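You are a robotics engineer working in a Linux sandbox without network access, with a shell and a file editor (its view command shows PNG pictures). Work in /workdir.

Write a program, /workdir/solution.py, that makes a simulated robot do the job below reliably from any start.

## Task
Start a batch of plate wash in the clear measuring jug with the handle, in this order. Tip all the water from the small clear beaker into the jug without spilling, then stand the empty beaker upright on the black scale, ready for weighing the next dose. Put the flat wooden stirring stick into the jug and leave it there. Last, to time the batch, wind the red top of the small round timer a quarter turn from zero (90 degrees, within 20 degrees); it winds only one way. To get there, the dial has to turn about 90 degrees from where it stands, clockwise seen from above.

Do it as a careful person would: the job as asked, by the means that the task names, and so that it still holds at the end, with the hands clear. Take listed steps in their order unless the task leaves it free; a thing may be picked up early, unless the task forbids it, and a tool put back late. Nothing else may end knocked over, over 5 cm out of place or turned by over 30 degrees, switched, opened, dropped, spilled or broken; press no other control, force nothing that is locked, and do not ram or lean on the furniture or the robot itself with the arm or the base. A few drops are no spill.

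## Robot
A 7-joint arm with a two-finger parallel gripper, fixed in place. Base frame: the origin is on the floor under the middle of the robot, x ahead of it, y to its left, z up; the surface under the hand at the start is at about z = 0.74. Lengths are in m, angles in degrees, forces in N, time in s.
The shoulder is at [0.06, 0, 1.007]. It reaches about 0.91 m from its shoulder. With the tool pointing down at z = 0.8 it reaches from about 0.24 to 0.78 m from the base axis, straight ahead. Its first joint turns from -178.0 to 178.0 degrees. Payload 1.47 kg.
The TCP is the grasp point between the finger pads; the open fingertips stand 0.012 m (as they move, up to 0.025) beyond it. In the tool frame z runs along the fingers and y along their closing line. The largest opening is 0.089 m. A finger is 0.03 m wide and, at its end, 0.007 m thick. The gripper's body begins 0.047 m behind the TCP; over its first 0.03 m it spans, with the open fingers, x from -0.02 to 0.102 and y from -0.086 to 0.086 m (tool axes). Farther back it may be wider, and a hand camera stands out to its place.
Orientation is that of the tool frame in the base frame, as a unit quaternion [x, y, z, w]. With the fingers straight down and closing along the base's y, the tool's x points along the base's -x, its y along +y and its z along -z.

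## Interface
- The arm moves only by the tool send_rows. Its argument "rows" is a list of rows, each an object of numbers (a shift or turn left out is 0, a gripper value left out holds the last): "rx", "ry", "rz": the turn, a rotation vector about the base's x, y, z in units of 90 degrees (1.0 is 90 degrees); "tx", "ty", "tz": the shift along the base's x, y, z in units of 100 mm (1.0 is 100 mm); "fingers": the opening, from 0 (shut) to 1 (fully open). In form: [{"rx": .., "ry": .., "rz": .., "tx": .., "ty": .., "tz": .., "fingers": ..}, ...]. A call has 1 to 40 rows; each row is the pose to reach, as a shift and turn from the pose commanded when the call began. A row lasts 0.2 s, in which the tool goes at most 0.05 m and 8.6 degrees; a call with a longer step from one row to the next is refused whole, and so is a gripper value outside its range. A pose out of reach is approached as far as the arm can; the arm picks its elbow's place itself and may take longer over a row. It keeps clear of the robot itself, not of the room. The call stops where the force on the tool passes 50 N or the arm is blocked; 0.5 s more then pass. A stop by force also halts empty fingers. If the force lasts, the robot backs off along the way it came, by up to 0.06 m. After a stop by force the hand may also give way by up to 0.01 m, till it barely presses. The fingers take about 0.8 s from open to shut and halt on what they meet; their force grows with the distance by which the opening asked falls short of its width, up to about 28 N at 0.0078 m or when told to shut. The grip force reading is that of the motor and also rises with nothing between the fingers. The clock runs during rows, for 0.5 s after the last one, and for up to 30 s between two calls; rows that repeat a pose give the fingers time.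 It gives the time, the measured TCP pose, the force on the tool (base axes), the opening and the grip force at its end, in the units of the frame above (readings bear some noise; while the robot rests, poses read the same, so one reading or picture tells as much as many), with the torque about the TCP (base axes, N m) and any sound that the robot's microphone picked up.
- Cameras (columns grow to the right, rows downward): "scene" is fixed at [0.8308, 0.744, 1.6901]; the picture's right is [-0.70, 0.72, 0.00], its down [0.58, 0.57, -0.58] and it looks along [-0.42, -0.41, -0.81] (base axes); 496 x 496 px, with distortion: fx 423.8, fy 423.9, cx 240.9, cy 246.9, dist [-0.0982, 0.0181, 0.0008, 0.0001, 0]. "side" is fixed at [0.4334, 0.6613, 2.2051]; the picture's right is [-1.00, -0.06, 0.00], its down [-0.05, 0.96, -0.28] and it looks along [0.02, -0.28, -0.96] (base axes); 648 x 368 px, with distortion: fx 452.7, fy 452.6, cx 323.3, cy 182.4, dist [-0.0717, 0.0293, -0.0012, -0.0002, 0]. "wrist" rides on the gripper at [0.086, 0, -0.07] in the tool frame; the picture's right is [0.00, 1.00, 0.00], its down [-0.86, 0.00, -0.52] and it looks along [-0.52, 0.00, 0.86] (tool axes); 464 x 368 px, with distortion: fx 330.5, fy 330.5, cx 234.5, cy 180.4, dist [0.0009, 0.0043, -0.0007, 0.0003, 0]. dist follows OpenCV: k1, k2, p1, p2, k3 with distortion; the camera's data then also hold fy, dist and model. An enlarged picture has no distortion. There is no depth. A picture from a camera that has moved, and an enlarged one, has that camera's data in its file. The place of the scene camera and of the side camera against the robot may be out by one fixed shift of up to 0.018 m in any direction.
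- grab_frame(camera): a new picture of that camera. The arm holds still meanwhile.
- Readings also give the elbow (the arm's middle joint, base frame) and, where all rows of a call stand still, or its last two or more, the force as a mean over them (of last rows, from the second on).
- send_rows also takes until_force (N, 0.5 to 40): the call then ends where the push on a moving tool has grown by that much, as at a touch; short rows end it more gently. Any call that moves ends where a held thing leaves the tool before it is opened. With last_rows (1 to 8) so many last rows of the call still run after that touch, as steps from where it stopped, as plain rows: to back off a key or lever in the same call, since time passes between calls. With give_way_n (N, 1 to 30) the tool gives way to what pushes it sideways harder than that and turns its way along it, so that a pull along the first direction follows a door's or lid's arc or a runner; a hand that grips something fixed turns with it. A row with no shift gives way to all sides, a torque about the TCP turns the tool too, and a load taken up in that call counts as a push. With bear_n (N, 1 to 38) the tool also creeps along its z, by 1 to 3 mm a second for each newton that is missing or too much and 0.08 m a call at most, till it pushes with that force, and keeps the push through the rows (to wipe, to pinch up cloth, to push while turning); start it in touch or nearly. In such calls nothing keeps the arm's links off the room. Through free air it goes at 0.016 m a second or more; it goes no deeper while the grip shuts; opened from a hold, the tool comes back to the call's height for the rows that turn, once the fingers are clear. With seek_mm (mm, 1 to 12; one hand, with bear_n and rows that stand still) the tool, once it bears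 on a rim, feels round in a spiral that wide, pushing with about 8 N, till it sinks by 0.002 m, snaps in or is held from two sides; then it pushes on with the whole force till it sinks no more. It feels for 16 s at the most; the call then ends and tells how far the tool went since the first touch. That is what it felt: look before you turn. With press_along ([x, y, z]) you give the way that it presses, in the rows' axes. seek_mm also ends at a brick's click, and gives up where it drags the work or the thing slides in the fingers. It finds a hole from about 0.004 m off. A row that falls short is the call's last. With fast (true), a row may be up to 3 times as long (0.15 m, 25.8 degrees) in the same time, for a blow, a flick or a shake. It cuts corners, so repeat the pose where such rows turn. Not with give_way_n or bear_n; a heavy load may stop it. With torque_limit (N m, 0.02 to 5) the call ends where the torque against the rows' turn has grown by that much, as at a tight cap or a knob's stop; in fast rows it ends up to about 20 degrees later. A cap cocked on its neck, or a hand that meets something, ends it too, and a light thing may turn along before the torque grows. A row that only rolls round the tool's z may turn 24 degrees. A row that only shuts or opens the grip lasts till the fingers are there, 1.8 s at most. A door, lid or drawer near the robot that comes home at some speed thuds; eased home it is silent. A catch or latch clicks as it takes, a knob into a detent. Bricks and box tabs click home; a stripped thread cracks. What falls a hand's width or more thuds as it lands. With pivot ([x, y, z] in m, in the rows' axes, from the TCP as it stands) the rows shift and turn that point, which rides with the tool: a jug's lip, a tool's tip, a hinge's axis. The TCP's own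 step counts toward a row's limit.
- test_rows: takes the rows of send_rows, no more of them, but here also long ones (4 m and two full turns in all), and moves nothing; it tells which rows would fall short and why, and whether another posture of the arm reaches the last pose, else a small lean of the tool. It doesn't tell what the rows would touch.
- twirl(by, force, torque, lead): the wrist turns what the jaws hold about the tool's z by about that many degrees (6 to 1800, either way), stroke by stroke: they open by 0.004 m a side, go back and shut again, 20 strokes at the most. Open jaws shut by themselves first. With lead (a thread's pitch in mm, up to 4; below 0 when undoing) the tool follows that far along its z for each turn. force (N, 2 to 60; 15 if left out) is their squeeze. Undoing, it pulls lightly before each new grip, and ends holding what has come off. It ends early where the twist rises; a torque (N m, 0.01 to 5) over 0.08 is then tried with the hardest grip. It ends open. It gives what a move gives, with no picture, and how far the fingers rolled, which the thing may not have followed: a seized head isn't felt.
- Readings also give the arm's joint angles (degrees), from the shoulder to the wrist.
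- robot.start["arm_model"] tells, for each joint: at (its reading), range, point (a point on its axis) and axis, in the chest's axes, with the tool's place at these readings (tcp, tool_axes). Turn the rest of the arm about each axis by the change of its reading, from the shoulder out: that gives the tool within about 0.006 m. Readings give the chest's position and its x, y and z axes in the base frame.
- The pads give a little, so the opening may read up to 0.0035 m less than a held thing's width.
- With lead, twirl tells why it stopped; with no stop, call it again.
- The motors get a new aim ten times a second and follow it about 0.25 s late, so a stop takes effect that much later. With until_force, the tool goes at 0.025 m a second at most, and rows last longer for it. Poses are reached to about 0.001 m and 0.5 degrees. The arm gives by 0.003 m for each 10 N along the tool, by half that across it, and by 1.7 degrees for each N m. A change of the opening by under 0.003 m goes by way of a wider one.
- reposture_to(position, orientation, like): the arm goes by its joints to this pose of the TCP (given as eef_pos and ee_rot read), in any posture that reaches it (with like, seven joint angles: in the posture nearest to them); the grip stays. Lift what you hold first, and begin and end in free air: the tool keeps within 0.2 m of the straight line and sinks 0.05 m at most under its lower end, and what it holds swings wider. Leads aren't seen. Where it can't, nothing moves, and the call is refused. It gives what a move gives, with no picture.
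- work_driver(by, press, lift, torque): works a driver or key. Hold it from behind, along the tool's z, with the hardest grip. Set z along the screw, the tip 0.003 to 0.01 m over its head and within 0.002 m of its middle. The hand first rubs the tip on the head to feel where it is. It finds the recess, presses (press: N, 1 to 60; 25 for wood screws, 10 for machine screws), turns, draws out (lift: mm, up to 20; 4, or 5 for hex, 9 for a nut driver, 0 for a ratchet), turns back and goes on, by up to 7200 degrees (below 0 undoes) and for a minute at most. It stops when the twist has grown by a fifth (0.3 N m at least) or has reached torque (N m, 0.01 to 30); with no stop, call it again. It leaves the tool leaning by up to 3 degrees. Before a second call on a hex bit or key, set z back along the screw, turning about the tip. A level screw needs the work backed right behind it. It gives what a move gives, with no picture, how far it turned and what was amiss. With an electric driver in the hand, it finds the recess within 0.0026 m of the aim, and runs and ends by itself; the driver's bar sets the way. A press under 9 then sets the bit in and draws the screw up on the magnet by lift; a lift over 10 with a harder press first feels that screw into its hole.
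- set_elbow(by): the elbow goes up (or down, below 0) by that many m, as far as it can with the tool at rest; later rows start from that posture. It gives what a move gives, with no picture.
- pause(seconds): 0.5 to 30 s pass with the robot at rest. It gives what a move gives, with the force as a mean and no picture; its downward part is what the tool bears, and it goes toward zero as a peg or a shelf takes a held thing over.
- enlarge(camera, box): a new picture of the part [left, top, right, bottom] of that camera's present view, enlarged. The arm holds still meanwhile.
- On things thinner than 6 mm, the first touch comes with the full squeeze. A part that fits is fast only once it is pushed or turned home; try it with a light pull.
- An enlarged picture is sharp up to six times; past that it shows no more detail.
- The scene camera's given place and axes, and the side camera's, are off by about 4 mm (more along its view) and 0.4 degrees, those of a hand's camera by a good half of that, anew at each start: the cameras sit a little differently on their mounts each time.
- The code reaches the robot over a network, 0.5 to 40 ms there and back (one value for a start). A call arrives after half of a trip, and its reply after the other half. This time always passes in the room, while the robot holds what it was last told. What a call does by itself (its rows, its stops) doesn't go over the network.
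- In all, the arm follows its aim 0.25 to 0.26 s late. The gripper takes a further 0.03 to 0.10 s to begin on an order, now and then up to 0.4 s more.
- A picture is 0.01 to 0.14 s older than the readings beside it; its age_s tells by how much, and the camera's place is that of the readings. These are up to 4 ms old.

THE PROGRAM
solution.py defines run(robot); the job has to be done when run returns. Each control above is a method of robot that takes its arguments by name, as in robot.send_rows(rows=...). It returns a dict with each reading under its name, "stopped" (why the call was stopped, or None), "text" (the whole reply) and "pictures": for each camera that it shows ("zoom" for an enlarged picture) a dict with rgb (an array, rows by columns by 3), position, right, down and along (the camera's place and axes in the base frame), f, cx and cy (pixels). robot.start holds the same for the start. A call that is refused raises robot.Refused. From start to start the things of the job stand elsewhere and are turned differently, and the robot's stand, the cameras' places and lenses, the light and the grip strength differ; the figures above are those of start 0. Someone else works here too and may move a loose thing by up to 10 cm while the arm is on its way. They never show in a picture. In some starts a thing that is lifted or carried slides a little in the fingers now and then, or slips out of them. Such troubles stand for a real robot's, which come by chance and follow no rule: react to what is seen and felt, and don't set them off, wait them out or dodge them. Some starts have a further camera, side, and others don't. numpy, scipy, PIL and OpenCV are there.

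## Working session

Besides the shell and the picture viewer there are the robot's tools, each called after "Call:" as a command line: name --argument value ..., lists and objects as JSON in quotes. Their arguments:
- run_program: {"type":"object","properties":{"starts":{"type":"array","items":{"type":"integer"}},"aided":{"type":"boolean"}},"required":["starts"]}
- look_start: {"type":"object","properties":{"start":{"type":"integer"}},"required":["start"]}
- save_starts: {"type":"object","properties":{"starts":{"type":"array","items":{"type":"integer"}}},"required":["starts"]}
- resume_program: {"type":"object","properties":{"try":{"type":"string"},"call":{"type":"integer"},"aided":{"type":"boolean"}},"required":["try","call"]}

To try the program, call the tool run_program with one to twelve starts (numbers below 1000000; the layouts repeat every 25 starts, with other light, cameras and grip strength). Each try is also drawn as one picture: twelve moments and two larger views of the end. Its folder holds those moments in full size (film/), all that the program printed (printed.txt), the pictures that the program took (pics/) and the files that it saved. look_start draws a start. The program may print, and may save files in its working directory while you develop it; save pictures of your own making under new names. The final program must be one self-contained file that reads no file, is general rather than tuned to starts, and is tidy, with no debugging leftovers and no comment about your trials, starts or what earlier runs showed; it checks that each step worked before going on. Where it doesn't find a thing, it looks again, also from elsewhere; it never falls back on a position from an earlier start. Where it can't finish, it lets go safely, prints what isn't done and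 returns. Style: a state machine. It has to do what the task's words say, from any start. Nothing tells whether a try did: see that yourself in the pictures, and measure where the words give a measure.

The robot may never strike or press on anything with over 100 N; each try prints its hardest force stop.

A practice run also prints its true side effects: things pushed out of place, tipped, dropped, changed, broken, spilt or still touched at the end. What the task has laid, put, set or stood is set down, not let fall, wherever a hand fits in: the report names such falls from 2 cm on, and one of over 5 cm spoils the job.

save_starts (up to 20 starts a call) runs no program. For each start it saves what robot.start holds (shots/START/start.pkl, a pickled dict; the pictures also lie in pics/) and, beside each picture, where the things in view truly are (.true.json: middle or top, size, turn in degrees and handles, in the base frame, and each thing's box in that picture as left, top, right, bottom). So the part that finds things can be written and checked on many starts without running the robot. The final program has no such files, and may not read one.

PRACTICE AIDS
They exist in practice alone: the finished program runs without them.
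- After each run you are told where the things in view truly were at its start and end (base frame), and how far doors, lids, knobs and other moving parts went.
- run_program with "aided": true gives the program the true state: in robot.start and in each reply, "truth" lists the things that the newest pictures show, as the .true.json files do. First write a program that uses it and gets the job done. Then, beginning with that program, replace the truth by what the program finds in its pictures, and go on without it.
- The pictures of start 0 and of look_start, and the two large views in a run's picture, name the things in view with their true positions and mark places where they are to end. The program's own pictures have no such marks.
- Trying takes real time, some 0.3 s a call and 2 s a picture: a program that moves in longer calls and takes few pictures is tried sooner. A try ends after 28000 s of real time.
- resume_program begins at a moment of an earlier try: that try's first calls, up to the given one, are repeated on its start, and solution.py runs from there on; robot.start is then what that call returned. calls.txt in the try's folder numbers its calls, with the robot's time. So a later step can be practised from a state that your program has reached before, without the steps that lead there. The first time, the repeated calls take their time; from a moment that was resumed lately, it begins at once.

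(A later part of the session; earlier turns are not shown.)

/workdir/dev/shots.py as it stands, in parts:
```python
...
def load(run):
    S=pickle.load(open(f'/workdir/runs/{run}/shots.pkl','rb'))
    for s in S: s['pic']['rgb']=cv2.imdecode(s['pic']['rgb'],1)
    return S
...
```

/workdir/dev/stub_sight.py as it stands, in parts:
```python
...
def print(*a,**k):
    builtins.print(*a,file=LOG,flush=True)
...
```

```bash
cd /workdir && cat src/20_plan.py src/30_hand.py
```

```text
# ---------------------------------------------------------------- planning

CARRY_HEIGHT = TABLE + JUG_HEIGHT + 0.035   # of the beaker's foot
FULL_TILT = 112
TILTS = np.arange(0, FULL_TILT + 1, 8)
STICK_OPENING = 0.05
STICK_STUB = 0.030                          # from the grip to the stick's near end
STICK_LEAN = 30
STICK_ROCK = 16
STICK_LIFT = JUG_HEIGHT + 0.04


@dataclass
class Plan:
    """One way of doing a step: the posture it begins in, its poses and its cost."""
    cost: float
    joints: np.ndarray
    poses: dict


def best_of(cost, joints, **poses):
    if not np.isfinite(cost).any():
        return None
    i = np.argmin(cost)
    return Plan(cost[i], joints[i], {name: value[i] for name, value in poses.items()})


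def cheapest(cost, count, groups=None):
    """Indices of the lowest finite costs, at most count in each group."""
    order = np.argsort(cost)
    order = order[np.isfinite(cost[order])]
    if groups is None:
        return order[:count]
    kept = [order[groups[order] == group][:count] for group in np.unique(groups)]
    return np.concatenate(kept) if kept else order


def raised(pose, height):
    """The pose lifted to a height, and drawn in as far as a stretched arm needs that."""
    here = place(pose)
    inward = 0.4 * np.maximum(norm((here - SHOULDER)[..., :2]) - 0.62, 0)
    return shift((height - here[..., 2:]) * Z - inward[..., None] * heading(bearing(here))) @ pose


def backed(pose, back, up):
    return shift(up * Z) @ pose @ shift(-back * Z)


def rocked(grasp, azimuth, angle):
    """A hand on the table, rocked over its fingertips' edge so that it points towards an azimuth."""
    edge = place(grasp @ shift(finger_reach(STICK_WIDTH) * Z)) - PAD_HALF_WIDTH * heading(azimuth)
    return shift(edge) @ turn(heading(azimuth + 90), -angle) @ shift(-edge) @ grasp


def beaker_grip(pitch):
    """The tool's pose in an upright frame at the middle of the beaker's rim."""
    return shift([-0.007, 0, -0.026]) @ pointing(0 * pitch, pitch)


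def pour_path(grip, side, facing, jug):
    """Poses that tip the beaker about its lip, as low over the jug as the hand allows.

    The beaker tips towards `side` of its own frame, which is the azimuth `facing` in the room;
    the lip stays a little short of the jug's middle, and on the near side of a far jug.
    """
    lip = shift(-BEAKER_RADIUS * X) @ turn(Z, -side)
    tipped = turn(Y, TILTS) @ lip[:, None]
    balls = np.concatenate([moved_balls(tipped @ grip[:, None], hand_balls(2 * BEAKER_RADIUS)),
                            moved_balls(tipped, beaker_balls())], -2)
    inward = np.clip(0.3 * (norm((jug.foot - SHOULDER)[:2]) - 0.8), 0, 0.024) * heading(bearing(jug.foot))
    frame = shift(jug.foot + JUG_HEIGHT * Z - inward) @ turn(Z, facing) @ shift(-0.012 * X)
    height = np.full(tipped.shape[:2], 0.02)
    for x, y, radius, top in posts_of({"jug": jug}):
        post = apply(inverse(frame), np.array([[x, y, top]]))[:, None]
        beside = np.maximum(norm((balls[..., :3] - post)[..., :2]) - radius, 0)
        reach = balls[..., 3] + 0.016
        rise = post[..., 2] + np.sqrt(np.maximum(reach ** 2 - beside ** 2, 0)) - balls[..., 2]
        height = np.maximum(height, np.where(beside < reach, rise, 0).max(-1))
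    height[:, 0] = np.maximum(height[:, 0], CARRY_HEIGHT + BEAKER_HEIGHT - TABLE - JUG_HEIGHT)
    for _ in range(3):
        height[:, 1:] = np.maximum(height[:, 1:], height[:, :-1] - 0.012)
        height[:, :-1] = np.maximum(height[:, :-1], height[:, 1:] - 0.012)
    return frame[:, None] @ shift(height[..., None] * Z) @ tipped @ grip[:, None], height


class Planner:
    """Rates many ways of doing each step and picks the one with the most room to spare."""

    def __init__(self, kinematics, things):
        self.kinematics, self.things = kinematics, things

    def posts(self, *without):
        return posts_of(self.things, without)

    def onward(self, joints, path, cost, posts, count, groups=None):
        """Adds the arm's cost to the most promising paths; the others are given up."""
        chosen = cheapest(cost, count, groups)
        total, end = np.full(len(cost), np.inf), np.array(np.broadcast_to(joints, (len(cost), 7)))
        if len(chosen):
            total[chosen], end[chosen] = self.kinematics.rate(end[chosen], path[chosen], posts)
        return total + cost, end

    def entries(self, path, cost, posts):
        """Postures from which to follow each path: costs, first and last postures, path indices."""
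        usable = np.flatnonzero(np.isfinite(cost))
        if not len(usable):
            return np.zeros(0), np.zeros((0, 7)), np.zeros((0, 7)), usable
        joints, index = self.kinematics.postures(path[usable, 0])
        index = usable[index]
        habit = 0.15 * np.abs(joints[:, 2]) / 45 + 0.3 * (joints[:, 4] / 135) ** 2 + 0.5 * (joints[:, 5] < 0)
        cost, end = self.onward(joints, path[index], cost[index] + habit, posts, 3000)
        return cost, joints, end, index

    def view(self, target, distance, joints, avoid=None):
        """A posture in which the hand camera looks at a point from as far overhead as it can."""
        middle = bearing(target)
        azimuth, pitch = combinations(middle + np.arange(-60, 61, 20), [62, 52, 42, 32, 22])
        camera = shift([0.086, 0, -0.07]) @ turn(Y, -28.0)
        pose = shift(target) @ pointing(azimuth, pitch + 28) @ shift(-distance * Z) @ inverse(camera)
        cost = hand_cost(pose[:, None], FULL_OPENING, self.posts())
        cost += (62 - pitch) / 30 + np.abs(azimuth - middle) / 200
        if avoid is not None:
            cost += 3.0 * (norm(turn_between(avoid, pose)) < 35)
        cost, entry, _, index = self.entries(pose[:, None], cost, self.posts())
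        return best_of(cost + np.abs(entry - joints).max(-1) / 400, entry, pose=pose[index])

    def take_beaker(self):
        """A grip on the beaker from which it can also be poured and stood on the scale."""
        beaker = self.things["beaker"]
        azimuth, pitch = combinations(bearing(beaker.foot) + np.arange(-120, 121, 15), [20, 30, 40, 50])
        grip = beaker_grip(pitch)
        grasp = shift(beaker.foot + BEAKER_HEIGHT * Z) @ turn(Z, azimuth) @ grip
        near = backed(grasp, 0.04, 0.03)
        hover = raised(near, TABLE + 0.26)
        lifted = shift((CARRY_HEIGHT - beaker.foot[2]) * Z) @ grasp
        path = chain(hover[:, None], line(hover, near, 5), line(near, grasp, 2), line(grasp, lifted, 6))
        posts = self.posts("beaker")
        cost = hand_cost(path, FULL_OPENING, posts) + np.abs(pitch - 35) / 50
        cost, entry, joints, index = self.entries(path, cost, posts)
        spout = wrap(beaker.yaw + 180 - azimuth[index])
        kept = cheapest(cost, 1, index * 2 + (entry[:, 5] > 0))
        kept = kept[cheapest((cost + 0.3 * (np.abs(spout) > 75))[kept], 7, pitch[index[kept]])]
        if not len(kept):
            return None
        held = index[kept]
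        pours = self.pours(joints[kept], lifted[held], grip[held], spout[kept], 100)
        pour_cost, pour_joints, pour, which = pours
        pour_cost = pour_cost + cost[kept][which]
        best = cheapest(pour_cost, 2, which)
        best = best[cheapest(pour_cost[best], 24)]
        if not len(best):
            return None
        stand_cost, _, origin = self.stands(pour_joints[best], pour[best, 0], grip[held[which[best]]])
        row = kept[which[best][origin]]
        return best_of(stand_cost + pour_cost[best][origin], entry[row],
                       hover=hover[index[row]], near=near[index[row]], grasp=grasp[index[row]])

    def pours(self, joints, start, grip, spout, count):
        """Ways to carry the beaker to the jug, tip it and right it, for each of several holds."""
        jug, posts = self.things["jug"], self.posts("beaker", "jug")
        which, offset, side = combinations(range(len(start)), np.arange(-120, 121, 15),
                                           [-90, -75, -60, -40, -20, 0, 20, 40, 60, 75, 90])
        which = which.astype(int)
        facing = bearing(jug.foot) + offset + side
        pour, height = pour_path(grip[which], side, facing, jug)
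        wrist = place(pour) - 0.247 * pour[..., :3, 2]
        cost = (excess(norm(wrist - SHOULDER).max(-1), 0.62, 0.73) / 2
                + excess(wrist[..., 2].min(-1), TABLE + 0.25, TABLE + 0.1) / 2
                + excess(np.abs(side), 40, 95) + 8 * height[:, TILTS >= 56].mean(-1)
                + 0.6 * np.minimum(np.abs(wrap(side - spout[which])) / 45, 1))
        chosen = cheapest(cost, count, which)
        which, pour, cost = which[chosen], pour[chosen], cost[chosen]
        path = chain(sweep(start[which], pour[:, 0], 16), pour[:, 1:], pour[:, -3::-2])
        cost = cost + hand_cost(path[:, ::2], 2 * BEAKER_RADIUS, posts)
        cost, end = self.onward(joints[which], path, cost, self.posts("beaker"), len(cost))
        return cost, end, pour, which

    def stands(self, joints, start, grip, foot=None):
        """Ways to carry the beaker to the middle of the scale's pan and leave it there."""
        foot = self.things["scale"].foot + SCALE_HEIGHT * Z if foot is None else foot
        which, offset = combinations(range(len(start)), np.arange(-100, 101, 12.5))
        which, posts = which.astype(int), self.posts("beaker")
        down = shift(foot + BEAKER_HEIGHT * Z) @ turn(Z, bearing(foot) + offset) @ grip[which]
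        low, away = shift(0.05 * Z) @ down, backed(down, 0.05, 0.03)
        above, clear = raised(down, place(down)[:, 2:] + CARRY_HEIGHT - foot[2]), raised(away, TABLE + 0.26)
        path = chain(sweep(start[which], above, 16), line(above, low, 4), line(low, down, 2),
                     line(down, away, 2), line(away, clear, 4))
        cost = hand_cost(path[:, 15:], FULL_OPENING, posts) + np.abs(offset) / 400
        rim = path[:, 15:21] @ inverse(grip[which])[:, None]
        cost += excess(gaps(moved_balls(rim, beaker_balls()), self.posts("beaker", "scale")).min((-1, -2)),
                       0.02, 0.0)
        cost, _ = self.onward(joints[which], path, cost, posts, len(cost))
        return cost, dict(above=above, low=low, down=down), which

    def pour(self, joints, start, grip, spout):
        """How to pour the held beaker, such that the scale can be reached afterwards."""
        cost, end, pour, _ = self.pours(joints[None], start[None], grip[None], np.array([spout]), 200)
        best = cheapest(cost, 12)
        if not len(best):
            return None
        stand_cost, _, which = self.stands(end[best], pour[best, 0], np.tile(grip, (len(best), 1, 1)))
        row = best[which]
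        return best_of(cost[row] + np.minimum(stand_cost, 20), end[row], pour=pour[row])

    def stand(self, joints, start, grip, foot=None):
        cost, poses, _ = self.stands(joints[None], start[None], grip[None], foot)
        return best_of(cost, np.tile(joints, (len(cost), 1)), **poses)

    def take_stick(self):
        """A grip across the stick near one end, with which it can also be leant in the jug.

        Only the fingertips get hold of a stick that lies flat, so the hand then rocks back over
        their edge: the table turns the stick deeper in between the pads.
        """
        stick, posts = self.things["stick"], self.posts("stick")
        end, flip, style = combinations([0, 180], [0, 180], range(5))
        pitch, rock = np.array([(90, STICK_ROCK), (90, 0), (75, 0), (60, 0), (45, 0)], float)[style.astype(int)].T
        corner = np.column_stack([PAD_HALF_WIDTH * (pitch < 90), 0 * pitch,
                                  np.full(len(pitch), -finger_reach(STICK_WIDTH))])
        hold = shift((STICK_LENGTH / 2 - STICK_STUB) * X)
        grasp = stick.pose @ turn(Z, end) @ hold @ pointing(flip, pitch) @ shift(corner)
        seated = rocked(grasp, stick.yaw + end, rock)
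        grip = inverse(stick.pose @ turn(Z, end)) @ seated
        near, lifted = backed(grasp, 0.02, 0.04), shift(STICK_LIFT * Z) @ seated
        hover = raised(near, TABLE + 0.26)
        path = chain(hover[:, None], line(hover, near, 6), line(near, grasp, 2), line(grasp, seated, 3),
                     line(seated, lifted, 6))
        cost = hand_cost(path, STICK_OPENING, posts) + (90 - pitch) / 30 + 2.0 * (rock == 0)
        cost, entry, joints, index = self.entries(path, cost, posts)
        kept = cheapest(cost, 2, index)
        kept = kept[cheapest(cost[kept], 14)]
        if not len(kept):
            return None
        lean_cost, _, which = self.leans(joints[kept], lifted[index[kept]], grip[index[kept]], 60)
        held = index[kept[which]]
        return best_of(cost[kept[which]] + lean_cost, entry[kept[which]], hover=hover[held], near=near[held],
                       grasp=grasp[held], end=end[held], rock=rock[held])

    def leans(self, joints, start, grip, count):
        """Ways to lower the stick, its -x end first, into the jug till it nearly rests on the rim."""
        jug, posts = self.things["jug"], self.posts("stick")
        which, azimuth, roll = combinations(range(len(start)), bearing(jug.foot) + np.arange(0, 360, 20),
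                                            np.arange(0, 360, 30))
        which = which.astype(int)
        hang = turn(Y, STICK_LEAN - 90.0) @ turn(X, roll) @ shift(STICK_LENGTH / 2 * X) @ grip[which]
        above, inside, down = (shift(jug.foot) @ turn(Z, azimuth) @ shift(tip) @ hang for tip in
                               ([-0.015, 0, JUG_HEIGHT + 0.04], [-0.02, 0, 0.07], [-0.03, 0, 0.005]))
        wrist = place(above) - 0.247 * above[:, :3, 2]
        cost = (excess(norm(wrist - SHOULDER), 0.62, 0.73) / 2 + excess(wrist[:, 2], TABLE + 0.3, TABLE + 0.15)
                + norm(turn_between(start[which], above)) / 200 + 0.5 * np.abs(np.sin(np.radians(roll)))
                + 0.3 * (np.abs(wrap(azimuth - jug.yaw - 180)) < 35))
        chosen = cheapest(cost, count, which)
        cost, which, roll, azimuth, above, inside, down = (
            value[chosen] for value in (cost, which, roll, azimuth, above, inside, down))
        away = backed(down, 0.05, 0.01)
        carry = sweep(start[which], above, 18)
        tip = place(carry @ inverse(grip[which])[:, None] @ shift(-STICK_LENGTH / 2 * X))
        carry[..., 2, 3] += np.maximum(np.minimum(tip[:, :1, 2], tip[:, -1:, 2]) - tip[..., 2], 0)
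        path = chain(carry, line(above, inside, 4), line(inside, down, 3), line(down, away, 2),
                     line(away, raised(away, TABLE + 0.32), 3))
        stick = moved_balls(carry @ inverse(grip[which])[:, None], stick_balls())
        cost += excess(gaps(stick, np.vstack([posts, COLUMN, MAST])).min((-1, -2)), 0.03, 0.01)
        cost += hand_cost(path, STICK_OPENING, posts)
        cost, _ = self.onward(joints[which], path, cost, posts, len(cost))
        return cost, dict(carry=carry, inside=inside, down=down, azimuth=azimuth, roll=roll), which

    def lean(self, joints, start, grip):
        cost, poses, _ = self.leans(joints[None], start[None], grip[None], 200)
        return best_of(cost, np.tile(joints, (len(cost), 1)), **poses)

    def wind(self, angle):
        """A grip on the timer's top that can turn it by that angle, or by an even part of it."""
        timer, posts = self.things["timer"], self.posts("timer")
        offset, pitch, parts = combinations(np.arange(-120, 121, 15), [90, 75, 60, 50, 40], [1, 2])
        stroke = angle / parts
        ahead = np.interp(pitch, [45, 65, 80, 90], [0.001, 0.006, 0.012, PAD_HALF_WIDTH])
        grip = (shift(-ahead[:, None] * X) @ pointing(0 * pitch, pitch)
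                @ shift([PAD_HALF_WIDTH, 0, -finger_reach(2 * TIMER_RADIUS)]))
        start = bearing(timer.foot) + offset + stroke / 2
        azimuth = start[:, None] - stroke[:, None] * np.linspace(0, 1, 13)
        turning = shift(timer.foot + (TIMER_BASE + 0.003) * Z) @ turn(Z, azimuth) @ grip[:, None]
        near, away = (backed(turning[:, i], 0.035, 0.02) for i in (0, -1))
        hover, clear = (raised(pose, TABLE + 0.28) for pose in (near, away))
        path = chain(hover[:, None], line(hover, near, 6), turning, line(turning[:, -1], away, 2),
                     line(away, clear, 6))
        cost = hand_cost(path, FULL_OPENING, posts) + (90 - pitch) / 40 + 1.2 * (parts - 1) + np.abs(offset) / 300
        cost, entry, _, index = self.entries(path, cost, posts)
        return best_of(cost, entry, hover=hover[index], near=near[index], grasp=turning[index, 0],
                       stroke=stroke[index])


# ---------------------------------------------------------------- moving

class Trouble(Exception):
    """A step did not work; the message says what was seen or felt."""


class Hand:
    """Moves the tool and keeps the newest readings."""

    def __init__(self, robot):
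        self.robot = robot
        self.kinematics = Kinematics(robot.start)
        self.note(robot.start)

    def note(self, reply, aim=None):
        self.reply = reply
        self.joints = np.array(reply["joint angles"], float)
        self.opening = reply["grip_width"]
        self.pose = shift(reply["eef_pos"])
        self.pose[:3, :3] = Rotation.from_quat(reply["ee_rot"]).as_matrix()
        self.aim = aim if aim is not None and self.is_at(aim) else self.pose

    def is_at(self, pose):
        return norm(place(pose) - place(self.pose)) < 0.005 and norm(turn_between(pose, self.pose)) < 2.5

    def rows(self, poses):
        values = np.column_stack([(place(poses) - place(self.aim)) * 10, turn_between(self.aim, poses) / 90])
        return [dict(zip(("tx", "ty", "tz", "rx", "ry", "rz"), row)) for row in values.tolist()]

    def follow(self, path, speed=0.15, spin=30.0, **options):
        """Goes through the poses with a soft start and stop; tells whether it got to the end."""
        path = chain(self.aim[None], path)
        rows = np.maximum(norm(np.diff(place(path), axis=0)) / speed,
                          norm(turn_between(path[:-1], path[1:])) / spin) / 0.2
        marks = np.concatenate([[0], np.cumsum(rows + 1e-6)])
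        calls = int(np.ceil(marks[-1] / 36))
        for call in range(calls):
            count = int(np.ceil(marks[-1] / calls)) + 2
            pace = np.minimum(np.minimum(np.arange(1, count + 1), np.arange(count, 0, -1)), 3)
            along = (call + np.cumsum(pace) / pace.sum()) * marks[-1] / calls
            at = np.interp(along, marks, np.arange(len(path)))
            before = np.minimum(at.astype(int), len(path) - 2)
            poses = blend(path[before], path[before + 1], at - before)
            reply = self.robot.send_rows(rows=self.rows(poses), **options)
            self.note(reply, None if reply["stopped"] else poses[-1])
            if reply["stopped"] or not self.is_at(poses[-1]):
                return False
        return True

    def go(self, *poses, **options):
        """Like follow, for moves that have to get to their end."""
        path = chain(*(np.reshape(pose, (-1, 4, 4)) for pose in poses))
        if not self.follow(path, **options):
            raise Trouble(f"a move ended early ({self.reply['stopped']})")

    def lower(self, depth, force):
        """Sinks till it touches something; tells whether it did."""
        arrived = self.follow((shift(-depth * Z) @ self.aim)[None], speed=0.012, until_force=force)
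        return not arrived

    def fingers(self, opening):
        self.note(self.robot.send_rows(rows=[{"fingers": opening / FULL_OPENING}]), self.aim)

    def holds(self, width):
        return abs(self.opening - width) < 0.006 and self.reply["gripper_force"] > 8

    def weight(self, seconds=2.0):
        self.note(self.robot.pause(seconds=seconds), self.aim)
        return -self.reply["mean force"][2]

    def travel(self, goal, posts, load=None):
        """Goes by the joints to a posture, by way of a high one where things stand between."""
        def high(joints):
            return np.array([bearing(place(self.kinematics.forward(joints)[0])), 0, 0, 90, 0, 70, joints[6]])

        def cost(trail):
            poses = self.kinematics.forward(trail)[0][3:-3]
            return (hand_cost(poses, self.opening, posts, load) + len(trail) / 60
                    + np.minimum(self.kinematics.arm_cost(trail[3:-3], posts), 10))

        start = self.joints
        ways = [[], [(high(start) + high(goal)) / 2], [high(start)], [high(goal)], [high(start), high(goal)]]
        trails = [np.vstack([np.linspace(a, b, 21) for a, b in zip([start] + way, way + [goal])])
                  for way in ways]
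        costs = np.array([cost(trail) for trail in trails])
        for trail in [trails[i] for i in cheapest(costs, 5)] or trails[-1:]:
            try:
                for leg in trail.reshape(-1, 21, 7):
                    self.reposture(leg)
                return
            except self.robot.Refused:
                if norm(self.joints - start) > 1:
                    break
        raise Trouble("the arm found no way to its next posture")

    def reposture(self, trail):
        """Follows a straight line of postures, in parts where the tool would swing wide."""
        poses = self.kinematics.forward(trail)[0]
        places = place(poses)
        swing = norm(places - np.linspace(places[0], places[-1], len(trail))).max()
        if len(trail) > 3 and (swing > 0.1 or places[:, 2].min() < places[[0, -1], 2].min() - 0.03):
            self.reposture(trail[:len(trail) // 2 + 1])
            self.reposture(trail[len(trail) // 2:])
        elif np.abs(trail[-1] - self.joints).max() > 0.3:
            quaternion = Rotation.from_matrix(poses[-1, :3, :3]).as_quat()
            self.note(self.robot.reposture_to(position=places[-1].tolist(), orientation=quaternion.tolist(),
                                              like=trail[-1].tolist()), poses[-1])
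            if self.reply["stopped"]:
                raise Trouble(f"a move ended early ({self.reply['stopped']})")
```

```bash
cd /workdir && cat dev/stub_sight.py dev/job0.py dev/exp2.py dev/lib.py dev/shots.py dev/build0.sh
```

```text
import pickle, builtins
LOG=open('log.txt','w')
def print(*a,**k):
    builtins.print(*a,file=LOG,flush=True)
def event(*a): print('EVENT',*a); builtins.print(*a)
def true_things(truth):
    out={}
    for t in truth:
        n=t['name']
        if n=='lab beaker': p=np.array(t['centre'])+.002*heading(t['yaw']); p[2]=t['foot_top_z'][0]; out['beaker']=Thing(p,t['yaw'])
        if n=='measuring jug': p=np.array(t['centre'])-.0125*heading(t['yaw']); p[2]=.74; out['jug']=Thing(p,t['yaw'])
        if n=='bench scale pan': p=np.array(t['top']); p[2]=.74; out['scale']=Thing(p,t['yaw']+90)
        if n=='stirring stick': p=np.array(t['centre']); p[2]=t['foot_top_z'][0]; out['stick']=Thing(p,t['yaw'])
        if n=='dial': p=np.array(t['centre']); p[2]=.74; out['timer']=Thing(p,0.)
        if n=='plate cleaner bottle': p=np.array(t['centre']); p[2]=.74; out['bottle']=Thing(p,0.)
    return out
class Spy:
    """logs calls; remembers truth"""
    def __init__(s,robot):
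        s.r=robot; s.start=robot.start; s.Refused=robot.Refused; s.truth={t['name']:t for t in robot.start.get('truth',[])}; s.last=robot.start; s.n=0; s.shots=[]; s.tag='start'
        s.keep(robot.start)
    def keep(s,r):
        for cam,p in r.get('pictures',{}).items():
            p=dict(p); p['rgb']=cv2.imencode('.png',p['rgb'])[1]
            s.shots.append(dict(tag=s.tag,cam=cam,n=s.n,pic=p,truth=dict(s.truth),reading={k:v for k,v in s.last.items() if k not in('pictures','truth','text')}))
    def __getattr__(s,name):
        def f(**k):
            try: r=getattr(s.r,name)(**k)
            except s.Refused as e: print('   REFUSED',name,e); raise
            s.n+=1
            if 'eef_pos' in r:
                s.last=r
                extra={a:b for a,b in r.items() if a not in('pictures','truth','text','time_s','eef_pos','ee_rot','stopped','contact_force','mean force','wrist_torque','grip_width','gripper_force','joint angles','elbow','chest position','chest axes') and 'joints allow' not in a}
                print('  ',s.n,name[:5],r['time_s'],r['eef_pos'],r.get('mean force',r['contact_force']),r['wrist_torque'],r['grip_width'],np.round(r['joint angles']).astype(int).tolist(),
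                      'likeerr %.0f'%np.abs(np.array(k['like'])-r['joint angles']).max() if 'like' in k else '',r['stopped'] or '',extra or '')
            for t in r.get('truth',[]):
                o=s.truth.get(t['name']); key='centre' if 'centre' in t else 'top'
                if o and key in t and norm(np.array(t[key])-o[key])>.004 and norm(np.array(t[key])-s.last['eef_pos'])>(.13 if 'stick' in t['name'] else .06): event('MOVED',s.n,t['name'],o[key],t[key],o.get('yaw'),t.get('yaw'),t.get('tilt'))
                s.truth[t['name']]=t
            if 'eef_pos' in r and r['gripper_force']>8:
                nm='lab beaker' if r['grip_width']>.066 else 'stirring stick' if .015<r['grip_width']<.03 else None
                t=next((t for t in r.get('truth',[]) if t['name']==nm),None)
                if t: print('        in hand',(Rotation.from_quat(r['ee_rot']).inv().apply(np.array(t['centre'])-r['eef_pos'])*1000).round(0),t['tilt'])
            if name=='enlarge': r['pictures']['zoom']['of']=k['camera']
            s.keep(r)
            return r
        return f
    def dump(s): pickle.dump(s.shots,open('shots.pkl','wb'))
class Sight:
    def __init__(s,robot,hand,things): s.robot,s.hand,s.things=robot,hand,things; s.fixed=[c for c in robot.start['pictures'] if c!='wrist']
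    def T(s): return true_things(s.robot.truth.values())
    def zoom(s,cam,P,half,c):
        d=np.array(P)-c['position']; z=d@c['along']
        u=c['cx']+c['f']*(d@c['right'])/z; v=c['cy']+c['f']*(d@c['down'])/z; h=half*c['f']/z
        H,W=c['rgb'].shape[:2]; box=[int(max(0,u-h)),int(max(0,v-h)),int(min(W,u+h)),int(min(H,v+h))]
        if box[2]>box[0]+20 and box[3]>box[1]+20: s.robot.enlarge(camera=cam,box=box)
    def survey(s): s.things.update(s.T())
    def measure(s,name,tag=''):
        s.robot.tag='measure %s %s'%(name,tag); s.robot.grab_frame(camera='wrist'); s.things[name]=s.T()[name]; return True
    def has_moved(s,name):
        s.robot.tag='moved '+name
        for cam in s.fixed[:1]: s.zoom(cam,s.things[name].foot+.06*Z,.2,s.robot.start['pictures'][cam])
        return norm(s.T()[name].foot-s.things[name].foot)>.015
    def beaker_grip(s,grip):
        s.robot.tag='held beaker'; s.robot.grab_frame(camera='wrist'); t=s.robot.truth['lab beaker']
        rim=s.hand.pose@inverse(grip); p=s.T()['beaker'].foot+BEAKER_HEIGHT*Z
        print('   held beaker off',(p-place(rim)).round(4),'tilt',t['tilt'])
        rim[:3,3]=p
        return inverse(rim)@s.hand.pose
    def stick_grip(s,grip):
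        s.robot.tag='held stick'; s.robot.grab_frame(camera='wrist'); t=s.robot.truth['stirring stick']
        st=s.hand.pose@inverse(grip); print('   held stick off',(inverse(st)@np.r_[t['centre'],1]).round(4),'tilt',t['tilt'],np.degrees(np.arcsin(abs(st[2,0]))).round())
        return grip
    def snap(s,tag): s.robot.tag=tag; s.robot.grab_frame(camera='wrist')

class Job:
    def __init__(self, robot):
        self.things = {}
        self.robot=robot
        self.hand = Hand(robot)
        self.sight = Sight(robot, self.hand, self.things)
        self.planner = Planner(self.hand.kinematics, self.things)
        self.load=None

    def inspect(self, name):
        plan = self.planner.view(self.things[name].foot + (0.08 if name in('jug','beaker') else .02) * Z, 0.3, self.hand.joints)
        self.hand.travel(plan.joints, self.planner.posts(*(['stick'] if self.load is not None else [])), self.load)
        self.sight.measure(name,'view')

    def survey(self):
        self.sight.survey()
        for name in ('timer','scale','jug','stick','beaker'): self.inspect(name)
        return 'take_beaker'

    def close_in(self, name, plan, last=0):
        before=self.things[name]
        self.hand.travel(plan.joints, self.planner.posts())
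        for stop in ('near','grasp'):
            self.sight.measure(name,'before '+stop)
            now=self.things[name]
            if norm(now.foot-before.foot)>.015:
                event('replan',name); self.hand.go(plan.poses['hover']); return False
            fix=shift(now.foot-before.foot)
            if stop=='near': self.hand.go(fix@plan.poses[stop])
            else: self.hand.go(shift(last*Z)@fix@plan.poses[stop],until_force=4)
        self.sight.snap('at grasp '+name)
        return True

    def take_beaker(self):
        plan=self.planner.take_beaker(); hand=self.hand
        if not self.close_in('beaker',plan): return 'take_beaker'
        hand.fingers(0); b=self.things['beaker']
        z=hand.pose[:3,2]; az=np.degrees(np.arctan2(z[1],z[0]))
        self.grip=inverse(shift(b.foot+BEAKER_HEIGHT*Z)@turn(Z,az))@hand.pose; self.spout=wrap(b.yaw+180-az)
        self.grip=self.sight.beaker_grip(self.grip)
        hand.go(shift((CARRY_HEIGHT-TABLE)*Z)@hand.aim,speed=.08)
        self.full=hand.weight()
        return 'pour'

    def lost_beaker(self):
        hand=self.hand; hand.fingers(FULL_OPENING); self.sight.snap('lost beaker'); event('beaker now',self.robot.truth['lab beaker'])
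        hand.go(raised(hand.aim,max(TABLE+.26,hand.aim[2,3]))); self.inspect('beaker')
        return 'take_beaker'

    def pour(self):
        hand=self.hand
        self.grip=self.sight.beaker_grip(self.grip)
        plan=self.planner.pour(hand.joints,hand.aim,self.grip,self.spout); pour=plan.poses['pour']; print('pour cost',plan.cost)
        before=self.things['jug']; way=sweep(hand.aim,pour[0],16)
        hand.go(way[:8],speed=.15); self.sight.measure('jug','holding')
        if norm(self.things['jug'].foot-before.foot)>.01: return 'pour'
        hand.go(way[8:],speed=.15); self.sight.beaker_grip(self.grip); self.sight.has_moved('jug')
        hand.go(pour[:6],speed=.06,spin=20)
        if self.sight.has_moved('jug'):
            hand.go(pour[4::-1]); self.sight.measure('jug','x'); return 'pour'
        self.sight.snap('tilted')
        hand.go(pour[5:],spin=9); w=hand.weight(); print('weights',self.full,w)
        hand.go(pour[::-1]); self.grip=self.sight.beaker_grip(self.grip)
        return 'stand'

    def stand(self):
        hand=self.hand
        plan=self.planner.stand(hand.joints,hand.aim,self.grip); before=self.things['scale']; p=plan.poses
        hand.go(sweep(hand.aim,p['above'],16)); self.sight.measure('scale','holding')
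        if norm(self.things['scale'].foot-before.foot)>.01: return 'stand'
        self.sight.beaker_grip(self.grip)
        hand.go(p['low'],shift(.03*Z)@p['down'],speed=.1); self.sight.has_moved('scale'); self.sight.snap('over scale'); print('touch',hand.lower(.06,2), place(hand.pose)-place(p['down']))
        hand.fingers(FULL_OPENING); away=backed(hand.aim,.05,.03); hand.go(away,speed=.06); self.sight.measure('beaker','away'); hand.go(raised(away,TABLE+.26))
        self.inspect('beaker'); self.inspect('jug'); self.sight.has_moved('jug')
        return 'take_stick'

    def take_stick(self):
        hand=self.hand; self.inspect('stick')
        plan=self.planner.take_stick(); hand.fingers(STICK_OPENING)
        if not self.close_in('stick',plan,.008): return 'take_stick'
        print('touch',hand.lower(.02,3), place(hand.pose)-place(plan.poses['grasp']))
        hand.go(hand.aim@shift((finger_reach(STICK_OPENING)-finger_reach(STICK_WIDTH))*Z)); hand.fingers(0)
        frame=self.things['stick'].pose@turn(Z,plan.poses['end'])
        if plan.poses['rock']:
            hand.follow(rocked(hand.aim,self.things['stick'].yaw+plan.poses['end'],np.linspace(0,plan.poses['rock'],5)),spin=25)
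        self.grip=inverse(frame)@hand.pose
        self.sight.stick_grip(self.grip)
        hand.go(shift(STICK_LIFT*Z)@hand.aim,speed=.1); self.sight.stick_grip(self.grip)
        self.load=moved_balls(inverse(self.grip),stick_balls())
        return 'put_stick'

    def lost_stick(self):
        hand=self.hand; self.load=None; hand.weight(2.); self.sight.snap('lost stick'); self.robot.grab_frame(camera='scene'); t=self.robot.truth['stirring stick']; event('stick now',t)
        hand.fingers(FULL_OPENING); hand.go(raised(hand.aim,max(TABLE+.3,hand.aim[2,3])))
        self.things['stick']=self.sight.T()['stick']
        if t['tilt']%180<5 and t['centre'][2]>.7: return 'take_stick'
        del self.things['stick']; return 'wind'

    def put_stick(self):
        hand=self.hand
        self.things['jug']=self.sight.T()['jug']
        plan=self.planner.lean(hand.joints,hand.aim,self.grip); p=plan.poses; print('lean',p['azimuth'],p['roll'])
        hand.go(p['carry'][:9],speed=.12); self.sight.stick_grip(self.grip)
        hand.go(p['carry'][9:],speed=.12); self.sight.stick_grip(self.grip)
        if self.sight.has_moved('jug'): return 'put_stick'
        hand.go(p['inside'],speed=.06); self.sight.stick_grip(self.grip); self.sight.has_moved('jug')
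        hand.follow((shift(.012*Z)@p['down'])[None],until_force=2); self.sight.stick_grip(self.grip)
        print('touch',hand.lower(.03,1.5), place(hand.pose)-place(p['down']))
        hand.fingers(STICK_OPENING if abs(np.sin(np.radians(p['roll'])))<.6 else .075); away=backed(hand.aim,.05,.01); hand.go(away,speed=.05); hand.go(raised(away,TABLE+.32)); self.load=None
        del self.things['stick']; self.things['leaning stick']=Thing(self.things['jug'].foot,p['azimuth'])
        hand.fingers(FULL_OPENING); self.inspect('jug'); self.sight.has_moved('jug')
        return 'wind'

    def wind(self):
        hand=self.hand; self.inspect('timer')
        plan=self.planner.wind(93)
        if not self.close_in('timer',plan): return 'wind'
        hand.fingers(0); self.sight.snap('timer gripped'); axis=self.things['timer'].foot; t0=self.robot.truth['dial']['now']
        s=plan.poses['stroke']; press=dict(bear_n=12,press_along=[0,0,-1])
        hand.note(self.robot.send_rows(rows=[{}]*4,**press))
        hand.follow(shift(axis)@turn(Z,-np.linspace(0,s,16))@shift(-axis)@hand.aim,spin=35,**press); event('dial',s,self.robot.truth['dial']['now'])
        self.sight.snap('timer turned'); hand.fingers(FULL_OPENING); self.sight.snap('timer let go')
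        away=backed(hand.aim,.035,.02); hand.go(away); self.sight.snap('timer away'); hand.go(raised(away,TABLE+.28))
        return None

def run(robot):
    robot=Spy(robot); job=Job(robot); state='survey'
    try:
        for k in range(20):
            print('STATE',state)
            try: state=getattr(job,state)()
            except Trouble as e:
                if 'stick' in state and 'left the tool' in str(e): event('lost stick in',state,robot.n); state='lost_stick'
                elif state=='take_beaker' and 'left the tool' in str(e): event('lost beaker',robot.n); state='lost_beaker'
                else: raise
            if not state: break
    except Trouble as e: event('TROUBLE',state,robot.n,e); robot.tag='trouble'; robot.grab_frame(camera='wrist'); robot.grab_frame(camera='scene'); r=robot.pause(seconds=1); print(robot.truth['lab beaker'],robot.truth['stirring stick'])
    finally: robot.dump()
def run(robot):
    robot=Spy(robot); hand=Hand(robot); things={}; sight=Sight(robot,hand,things); planner=Planner(hand.kinematics,things)
    try:
        for b in (80,45,10,-25):
            target=SHOULDER*[1,1,0]+.64*heading(float(b))+TABLE*Z
            plan=planner.view(target,.6,hand.joints); hand.travel(plan.joints,planner.posts()); sight.snap('survey %d'%b)
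        sight.survey(); rng=np.random.default_rng(0)
        for name in sorted(things,key=lambda n:bearing(things[n].foot)):
            if name=='bottle': continue
            plan=planner.view(things[name].foot+(0.08 if name in('jug','beaker') else .02)*Z+np.r_[rng.normal(0,.012,2),0],.3,hand.joints)
            hand.travel(plan.joints,planner.posts()); sight.measure(name,'view')
    except Trouble as e: event('TROUBLE',robot.n,e)
    robot.dump()
import glob, json, pickle, time, sys, os
import numpy as np
def load_src(upto='99'):
    g={'__name__':'__main__'}
    for f in sorted(glob.glob('/workdir/src/[0-9]*.py')):
        if os.path.basename(f)[:2]<=upto: exec(compile(open(f).read(),f,'exec'),g)
    return g
def start(s): return pickle.load(open(f'/workdir/shots/{s}/start.pkl','rb'))
def truth_of(s):
    th={}
    for f in glob.glob(f'/workdir/shots/{s}/pics/*.true.json'):
        for t in json.load(open(f))['things']: th[t['name']]=t
    return list(th.values())
def true_things(g,truth):
    out={}; H=g['heading']; Th=g['Thing']
    for t in truth:
        n=t['name']
        if n=='lab beaker': p=np.array(t['centre'])+.002*H(t['yaw']); p[2]=t['foot_top_z'][0]; out['beaker']=Th(p,t['yaw'])
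        if n=='measuring jug': p=np.array(t['centre'])-.0115*H(t['yaw']); p[2]=.74; out['jug']=Th(p,t['yaw'])
        if n=='bench scale pan': p=np.array(t['top']); p[2]=.74; out['scale']=Th(p,t['yaw']+90)
        if n=='stirring stick': p=np.array(t['centre']); p[2]=t['foot_top_z'][0]; out['stick']=Th(p,t['yaw'])
        if n=='dial': p=np.array(t['centre']); p[2]=.74; out['timer']=Th(p,0.)
        if n=='plate cleaner bottle': p=np.array(t['centre']); p[2]=.74; out['bottle']=Th(p,0.)
    return out
import pickle, sys, cv2, numpy as np
sys.path.insert(0,'/workdir/dev')
from mont import *
def load(run):
    S=pickle.load(open(f'/workdir/runs/{run}/shots.pkl','rb'))
    for s in S: s['pic']['rgb']=cv2.imdecode(s['pic']['rgb'],1)
    return S
if __name__=='__main__':
    out,cols,sc,pat=sys.argv[1],int(sys.argv[2]),float(sys.argv[3]),sys.argv[4]
    import re
    ims=[];lab=[]
    for run in sys.argv[5:]:
        for s in load(run):
            if re.search(pat,s['cam']+' '+s['tag']): ims.append(cv2.resize(s['pic']['rgb'],None,fx=sc,fy=sc,interpolation=cv2.INTER_AREA)); lab.append('%s %d %s'%(run.split('start')[1],s['n'],s['tag'].replace('measure ','')))
    save(out,mont(ims,cols,lab)); print(len(ims))
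cd /workdir; cat src/00_head.py src/10_arm.py src/20_plan.py src/30_hand.py dev/stub_sight.py dev/job0.py > solution.py; python3 -m py_compile solution.py; rm -rf __pycache__
```

```bash
cd /workdir && cat dev/mont.py && ls runs && export OPENBLAS_NUM_THREADS=1 && python3 dev/shots.py dev/m.png 5 0.8 'measure.*view' 015_start25 015_start38 015_start41 015_start44
```

```text
import pickle, sys, numpy as np, cv2
def mont(ims, cols, labels=None):
    h=max(i.shape[0] for i in ims); w=max(i.shape[1] for i in ims)
    rows=(len(ims)+cols-1)//cols
    out=np.zeros((rows*h,cols*w,3),np.uint8)
    for k,i in enumerate(ims):
        r,c=divmod(k,cols); out[r*h:r*h+i.shape[0],c*w:c*w+i.shape[1]]=i
        if labels: cv2.putText(out,str(labels[k]),(c*w+4,r*h+18),0,0.6,(255,255,0),2)
    return out
def save(p,im): cv2.imwrite(p,im[:,:,::-1])
if __name__=='__main__':
    cam=sys.argv[1]; ss=range(int(sys.argv[2]),int(sys.argv[3]))
    ims=[pickle.load(open(f'shots/{s}/start.pkl','rb'))['pictures'][cam]['rgb'] for s in ss]
    save(sys.argv[4],mont(ims,4,list(ss)))
003_start4
004_start4
005_start4
006_start4
007_start17
007_start19
008_start0
008_start1
008_start2
008_start3
008_start5
008_start6
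009_start2
010_start2
011_start17
012_start1
013_start1
014_start10
014_start11
014_start12
014_start17
014_start19
014_start2
014_start3
014_start5
014_start6
014_start7
014_start8
014_start9
015_start25
015_start29
015_start33
015_start35
015_start38
015_start39
015_start40
015_start41
015_start43
015_start44
015_start45
015_start49
20
```

View /workdir/dev/m.png

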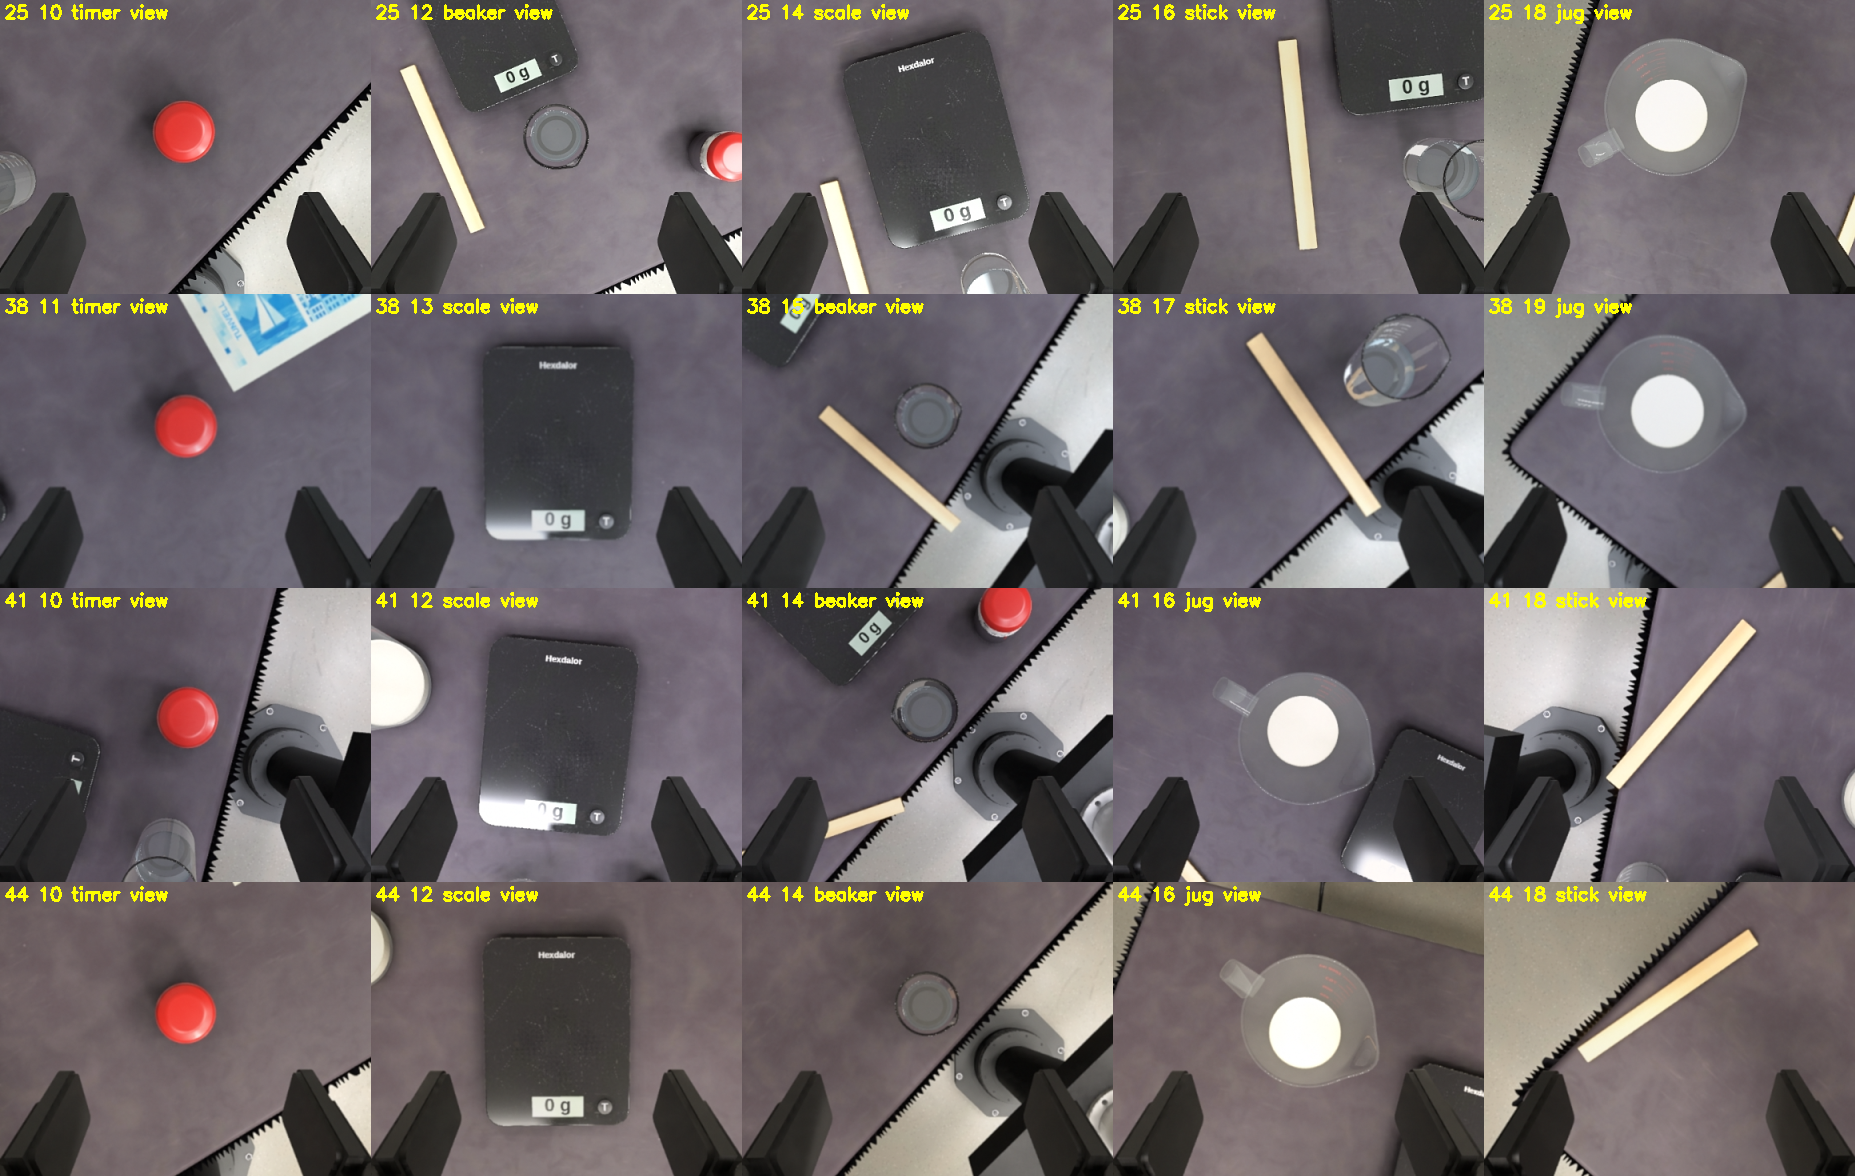

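```bash
cd /workdir && export OPENBLAS_NUM_THREADS=1 && python3 dev/shots.py dev/m.png 7 0.6 '.*' 014_start9 && python3 -c "
import sys; sys.path.insert(0,'dev')
from shots import *
S=load('014_start9')
for s in S[:5]: print(s['tag'],s['cam'],{k:(v if k!='rgb' else v.shape) for k,v in s['pic'].items()})
for s in S:
    if s['cam']=='zoom': print(s['tag'],{k:(v if k!='rgb' else v.shape) for k,v in s['pic'].items()}); break
for k,v in S[0]['truth'].items(): print(k,v)
"
```

```text
50
start scene {'position': array([ 0.7961, -0.4714,  1.5276]), 'right': array([0.8765, 0.4814, 0.    ]), 'down': array([ 0.3034, -0.5523, -0.7765]), 'along': array([-0.3738,  0.6806, -0.6302]), 'f': 467.7, 'cx': 240.9, 'cy': 246.9, 'fy': 467.8, 'dist': array([-0.0982,  0.0181,  0.0008,  0.0001,  0.    ]), 'model': 'radial', 'age_s': 0.107, 'rgb': (496, 496, 3)}
start wrist {'position': array([ 0.2839, -0.1217,  1.2854]), 'right': array([-2.e-04,  1.e+00, -1.e-03]), 'down': array([8.554e-01, 6.000e-04, 5.180e-01]), 'along': array([ 5.180e-01, -7.000e-04, -8.554e-01]), 'f': 330.5, 'cx': 234.5, 'cy': 180.4, 'fy': 330.5, 'dist': array([ 0.0009,  0.0043, -0.0007,  0.0003,  0.    ]), 'model': 'radial', 'age_s': 0.122, 'rgb': (368, 464, 3)}
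start side {'position': array([0.8326, 0.1287, 1.8126]), 'right': array([0.0568, 0.9984, 0.    ]), 'down': array([ 0.942 , -0.0536, -0.3314]), 'along': array([-0.3308,  0.0188, -0.9435]), 'f': 380.7, 'cx': 323.3, 'cy': 182.4, 'fy': 380.6, 'dist': array([-0.0717,  0.0293, -0.0012, -0.0002,  0.    ]), 'model': 'radial', 'age_s': 0.118, 'rgb': (368, 648, 3)}
measure timer view wrist {'position': array([0.3868, 0.1229, 1.0599]), 'right': array([-0.6324, -0.7746,  0.0011]), 'down': array([-0.7735,  0.6316,  0.0524]), 'along': array([-0.0414,  0.0322, -0.9987]), 'f': 330.5, 'cx': 234.5, 'cy': 180.4, 'fy': 330.5, 'dist': array([ 0.0009,  0.0043, -0.0007,  0.0003,  0.    ]), 'model': 'radial', 'age_s': 0.112, 'rgb': (368, 464, 3)}
measure scale view wrist {'position': array([0.7686, 0.1178, 1.0598]), 'right': array([ 0.1662, -0.9861,  0.0018]), 'down': array([-0.9846, -0.1658,  0.0552]), 'along': array([-0.0541, -0.0109, -0.9984]), 'f': 330.5, 'cx': 234.5, 'cy': 180.4, 'fy': 330.5, 'dist': array([ 0.0009,  0.0043, -0.0007,  0.0003,  0.    ]), 'model': 'radial', 'age_s': 0.096, 'rgb': (368, 464, 3)}
moved jug {'position': array([ 0.7961, -0.4714,  1.5276]), 'right': array([0.8765, 0.4814, 0.    ]), 'down': array([ 0.3034, -0.5523, -0.7765]), 'along': array([-0.3738,  0.6806, -0.6302]), 'f': 1294.0, 'cx': -94.5, 'cy': 172.5, 'age_s': 0.103, 'rgb': (496, 496, 3), 'of': 'scene'}
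lab beaker {'name': 'lab beaker', 'centre': [0.527, -0.026, 0.787], 'size': [0.075, 0.071, 0.095], 'yaw': 3.0, 'tilt': 0, 'foot_top_z': [0.74, 0.835]}
measuring jug {'name': 'measuring jug', 'centre': [0.67, 0.366, 0.812], 'size': [0.173, 0.12, 0.145], 'yaw': 14.0, 'tilt': 0, 'foot_top_z': [0.74, 0.885], 'handles': [[0.748, 0.386, 0.82]]}
bench scale pan {'name': 'bench scale pan', 'top': [0.768, 0.118, 0.758], 'size': [0.146, 0.14], 'yaw': -90.0}
stirring stick {'name': 'stirring stick', 'centre': [0.406, 0.311, 0.742], 'size': [0.25, 0.022, 0.005], 'yaw': -29.0, 'tilt': 0, 'foot_top_z': [0.74, 0.745]}
dial {'name': 'dial', 'centre': [0.387, 0.122, 0.788], 'moves': 'turns', 'axis': [0.0, 0.0, -1.0], 'pivot': [0.387, 0.122, 0.779], 'now': 0.0, 'shut_open': [0.0, 355.0]}
```

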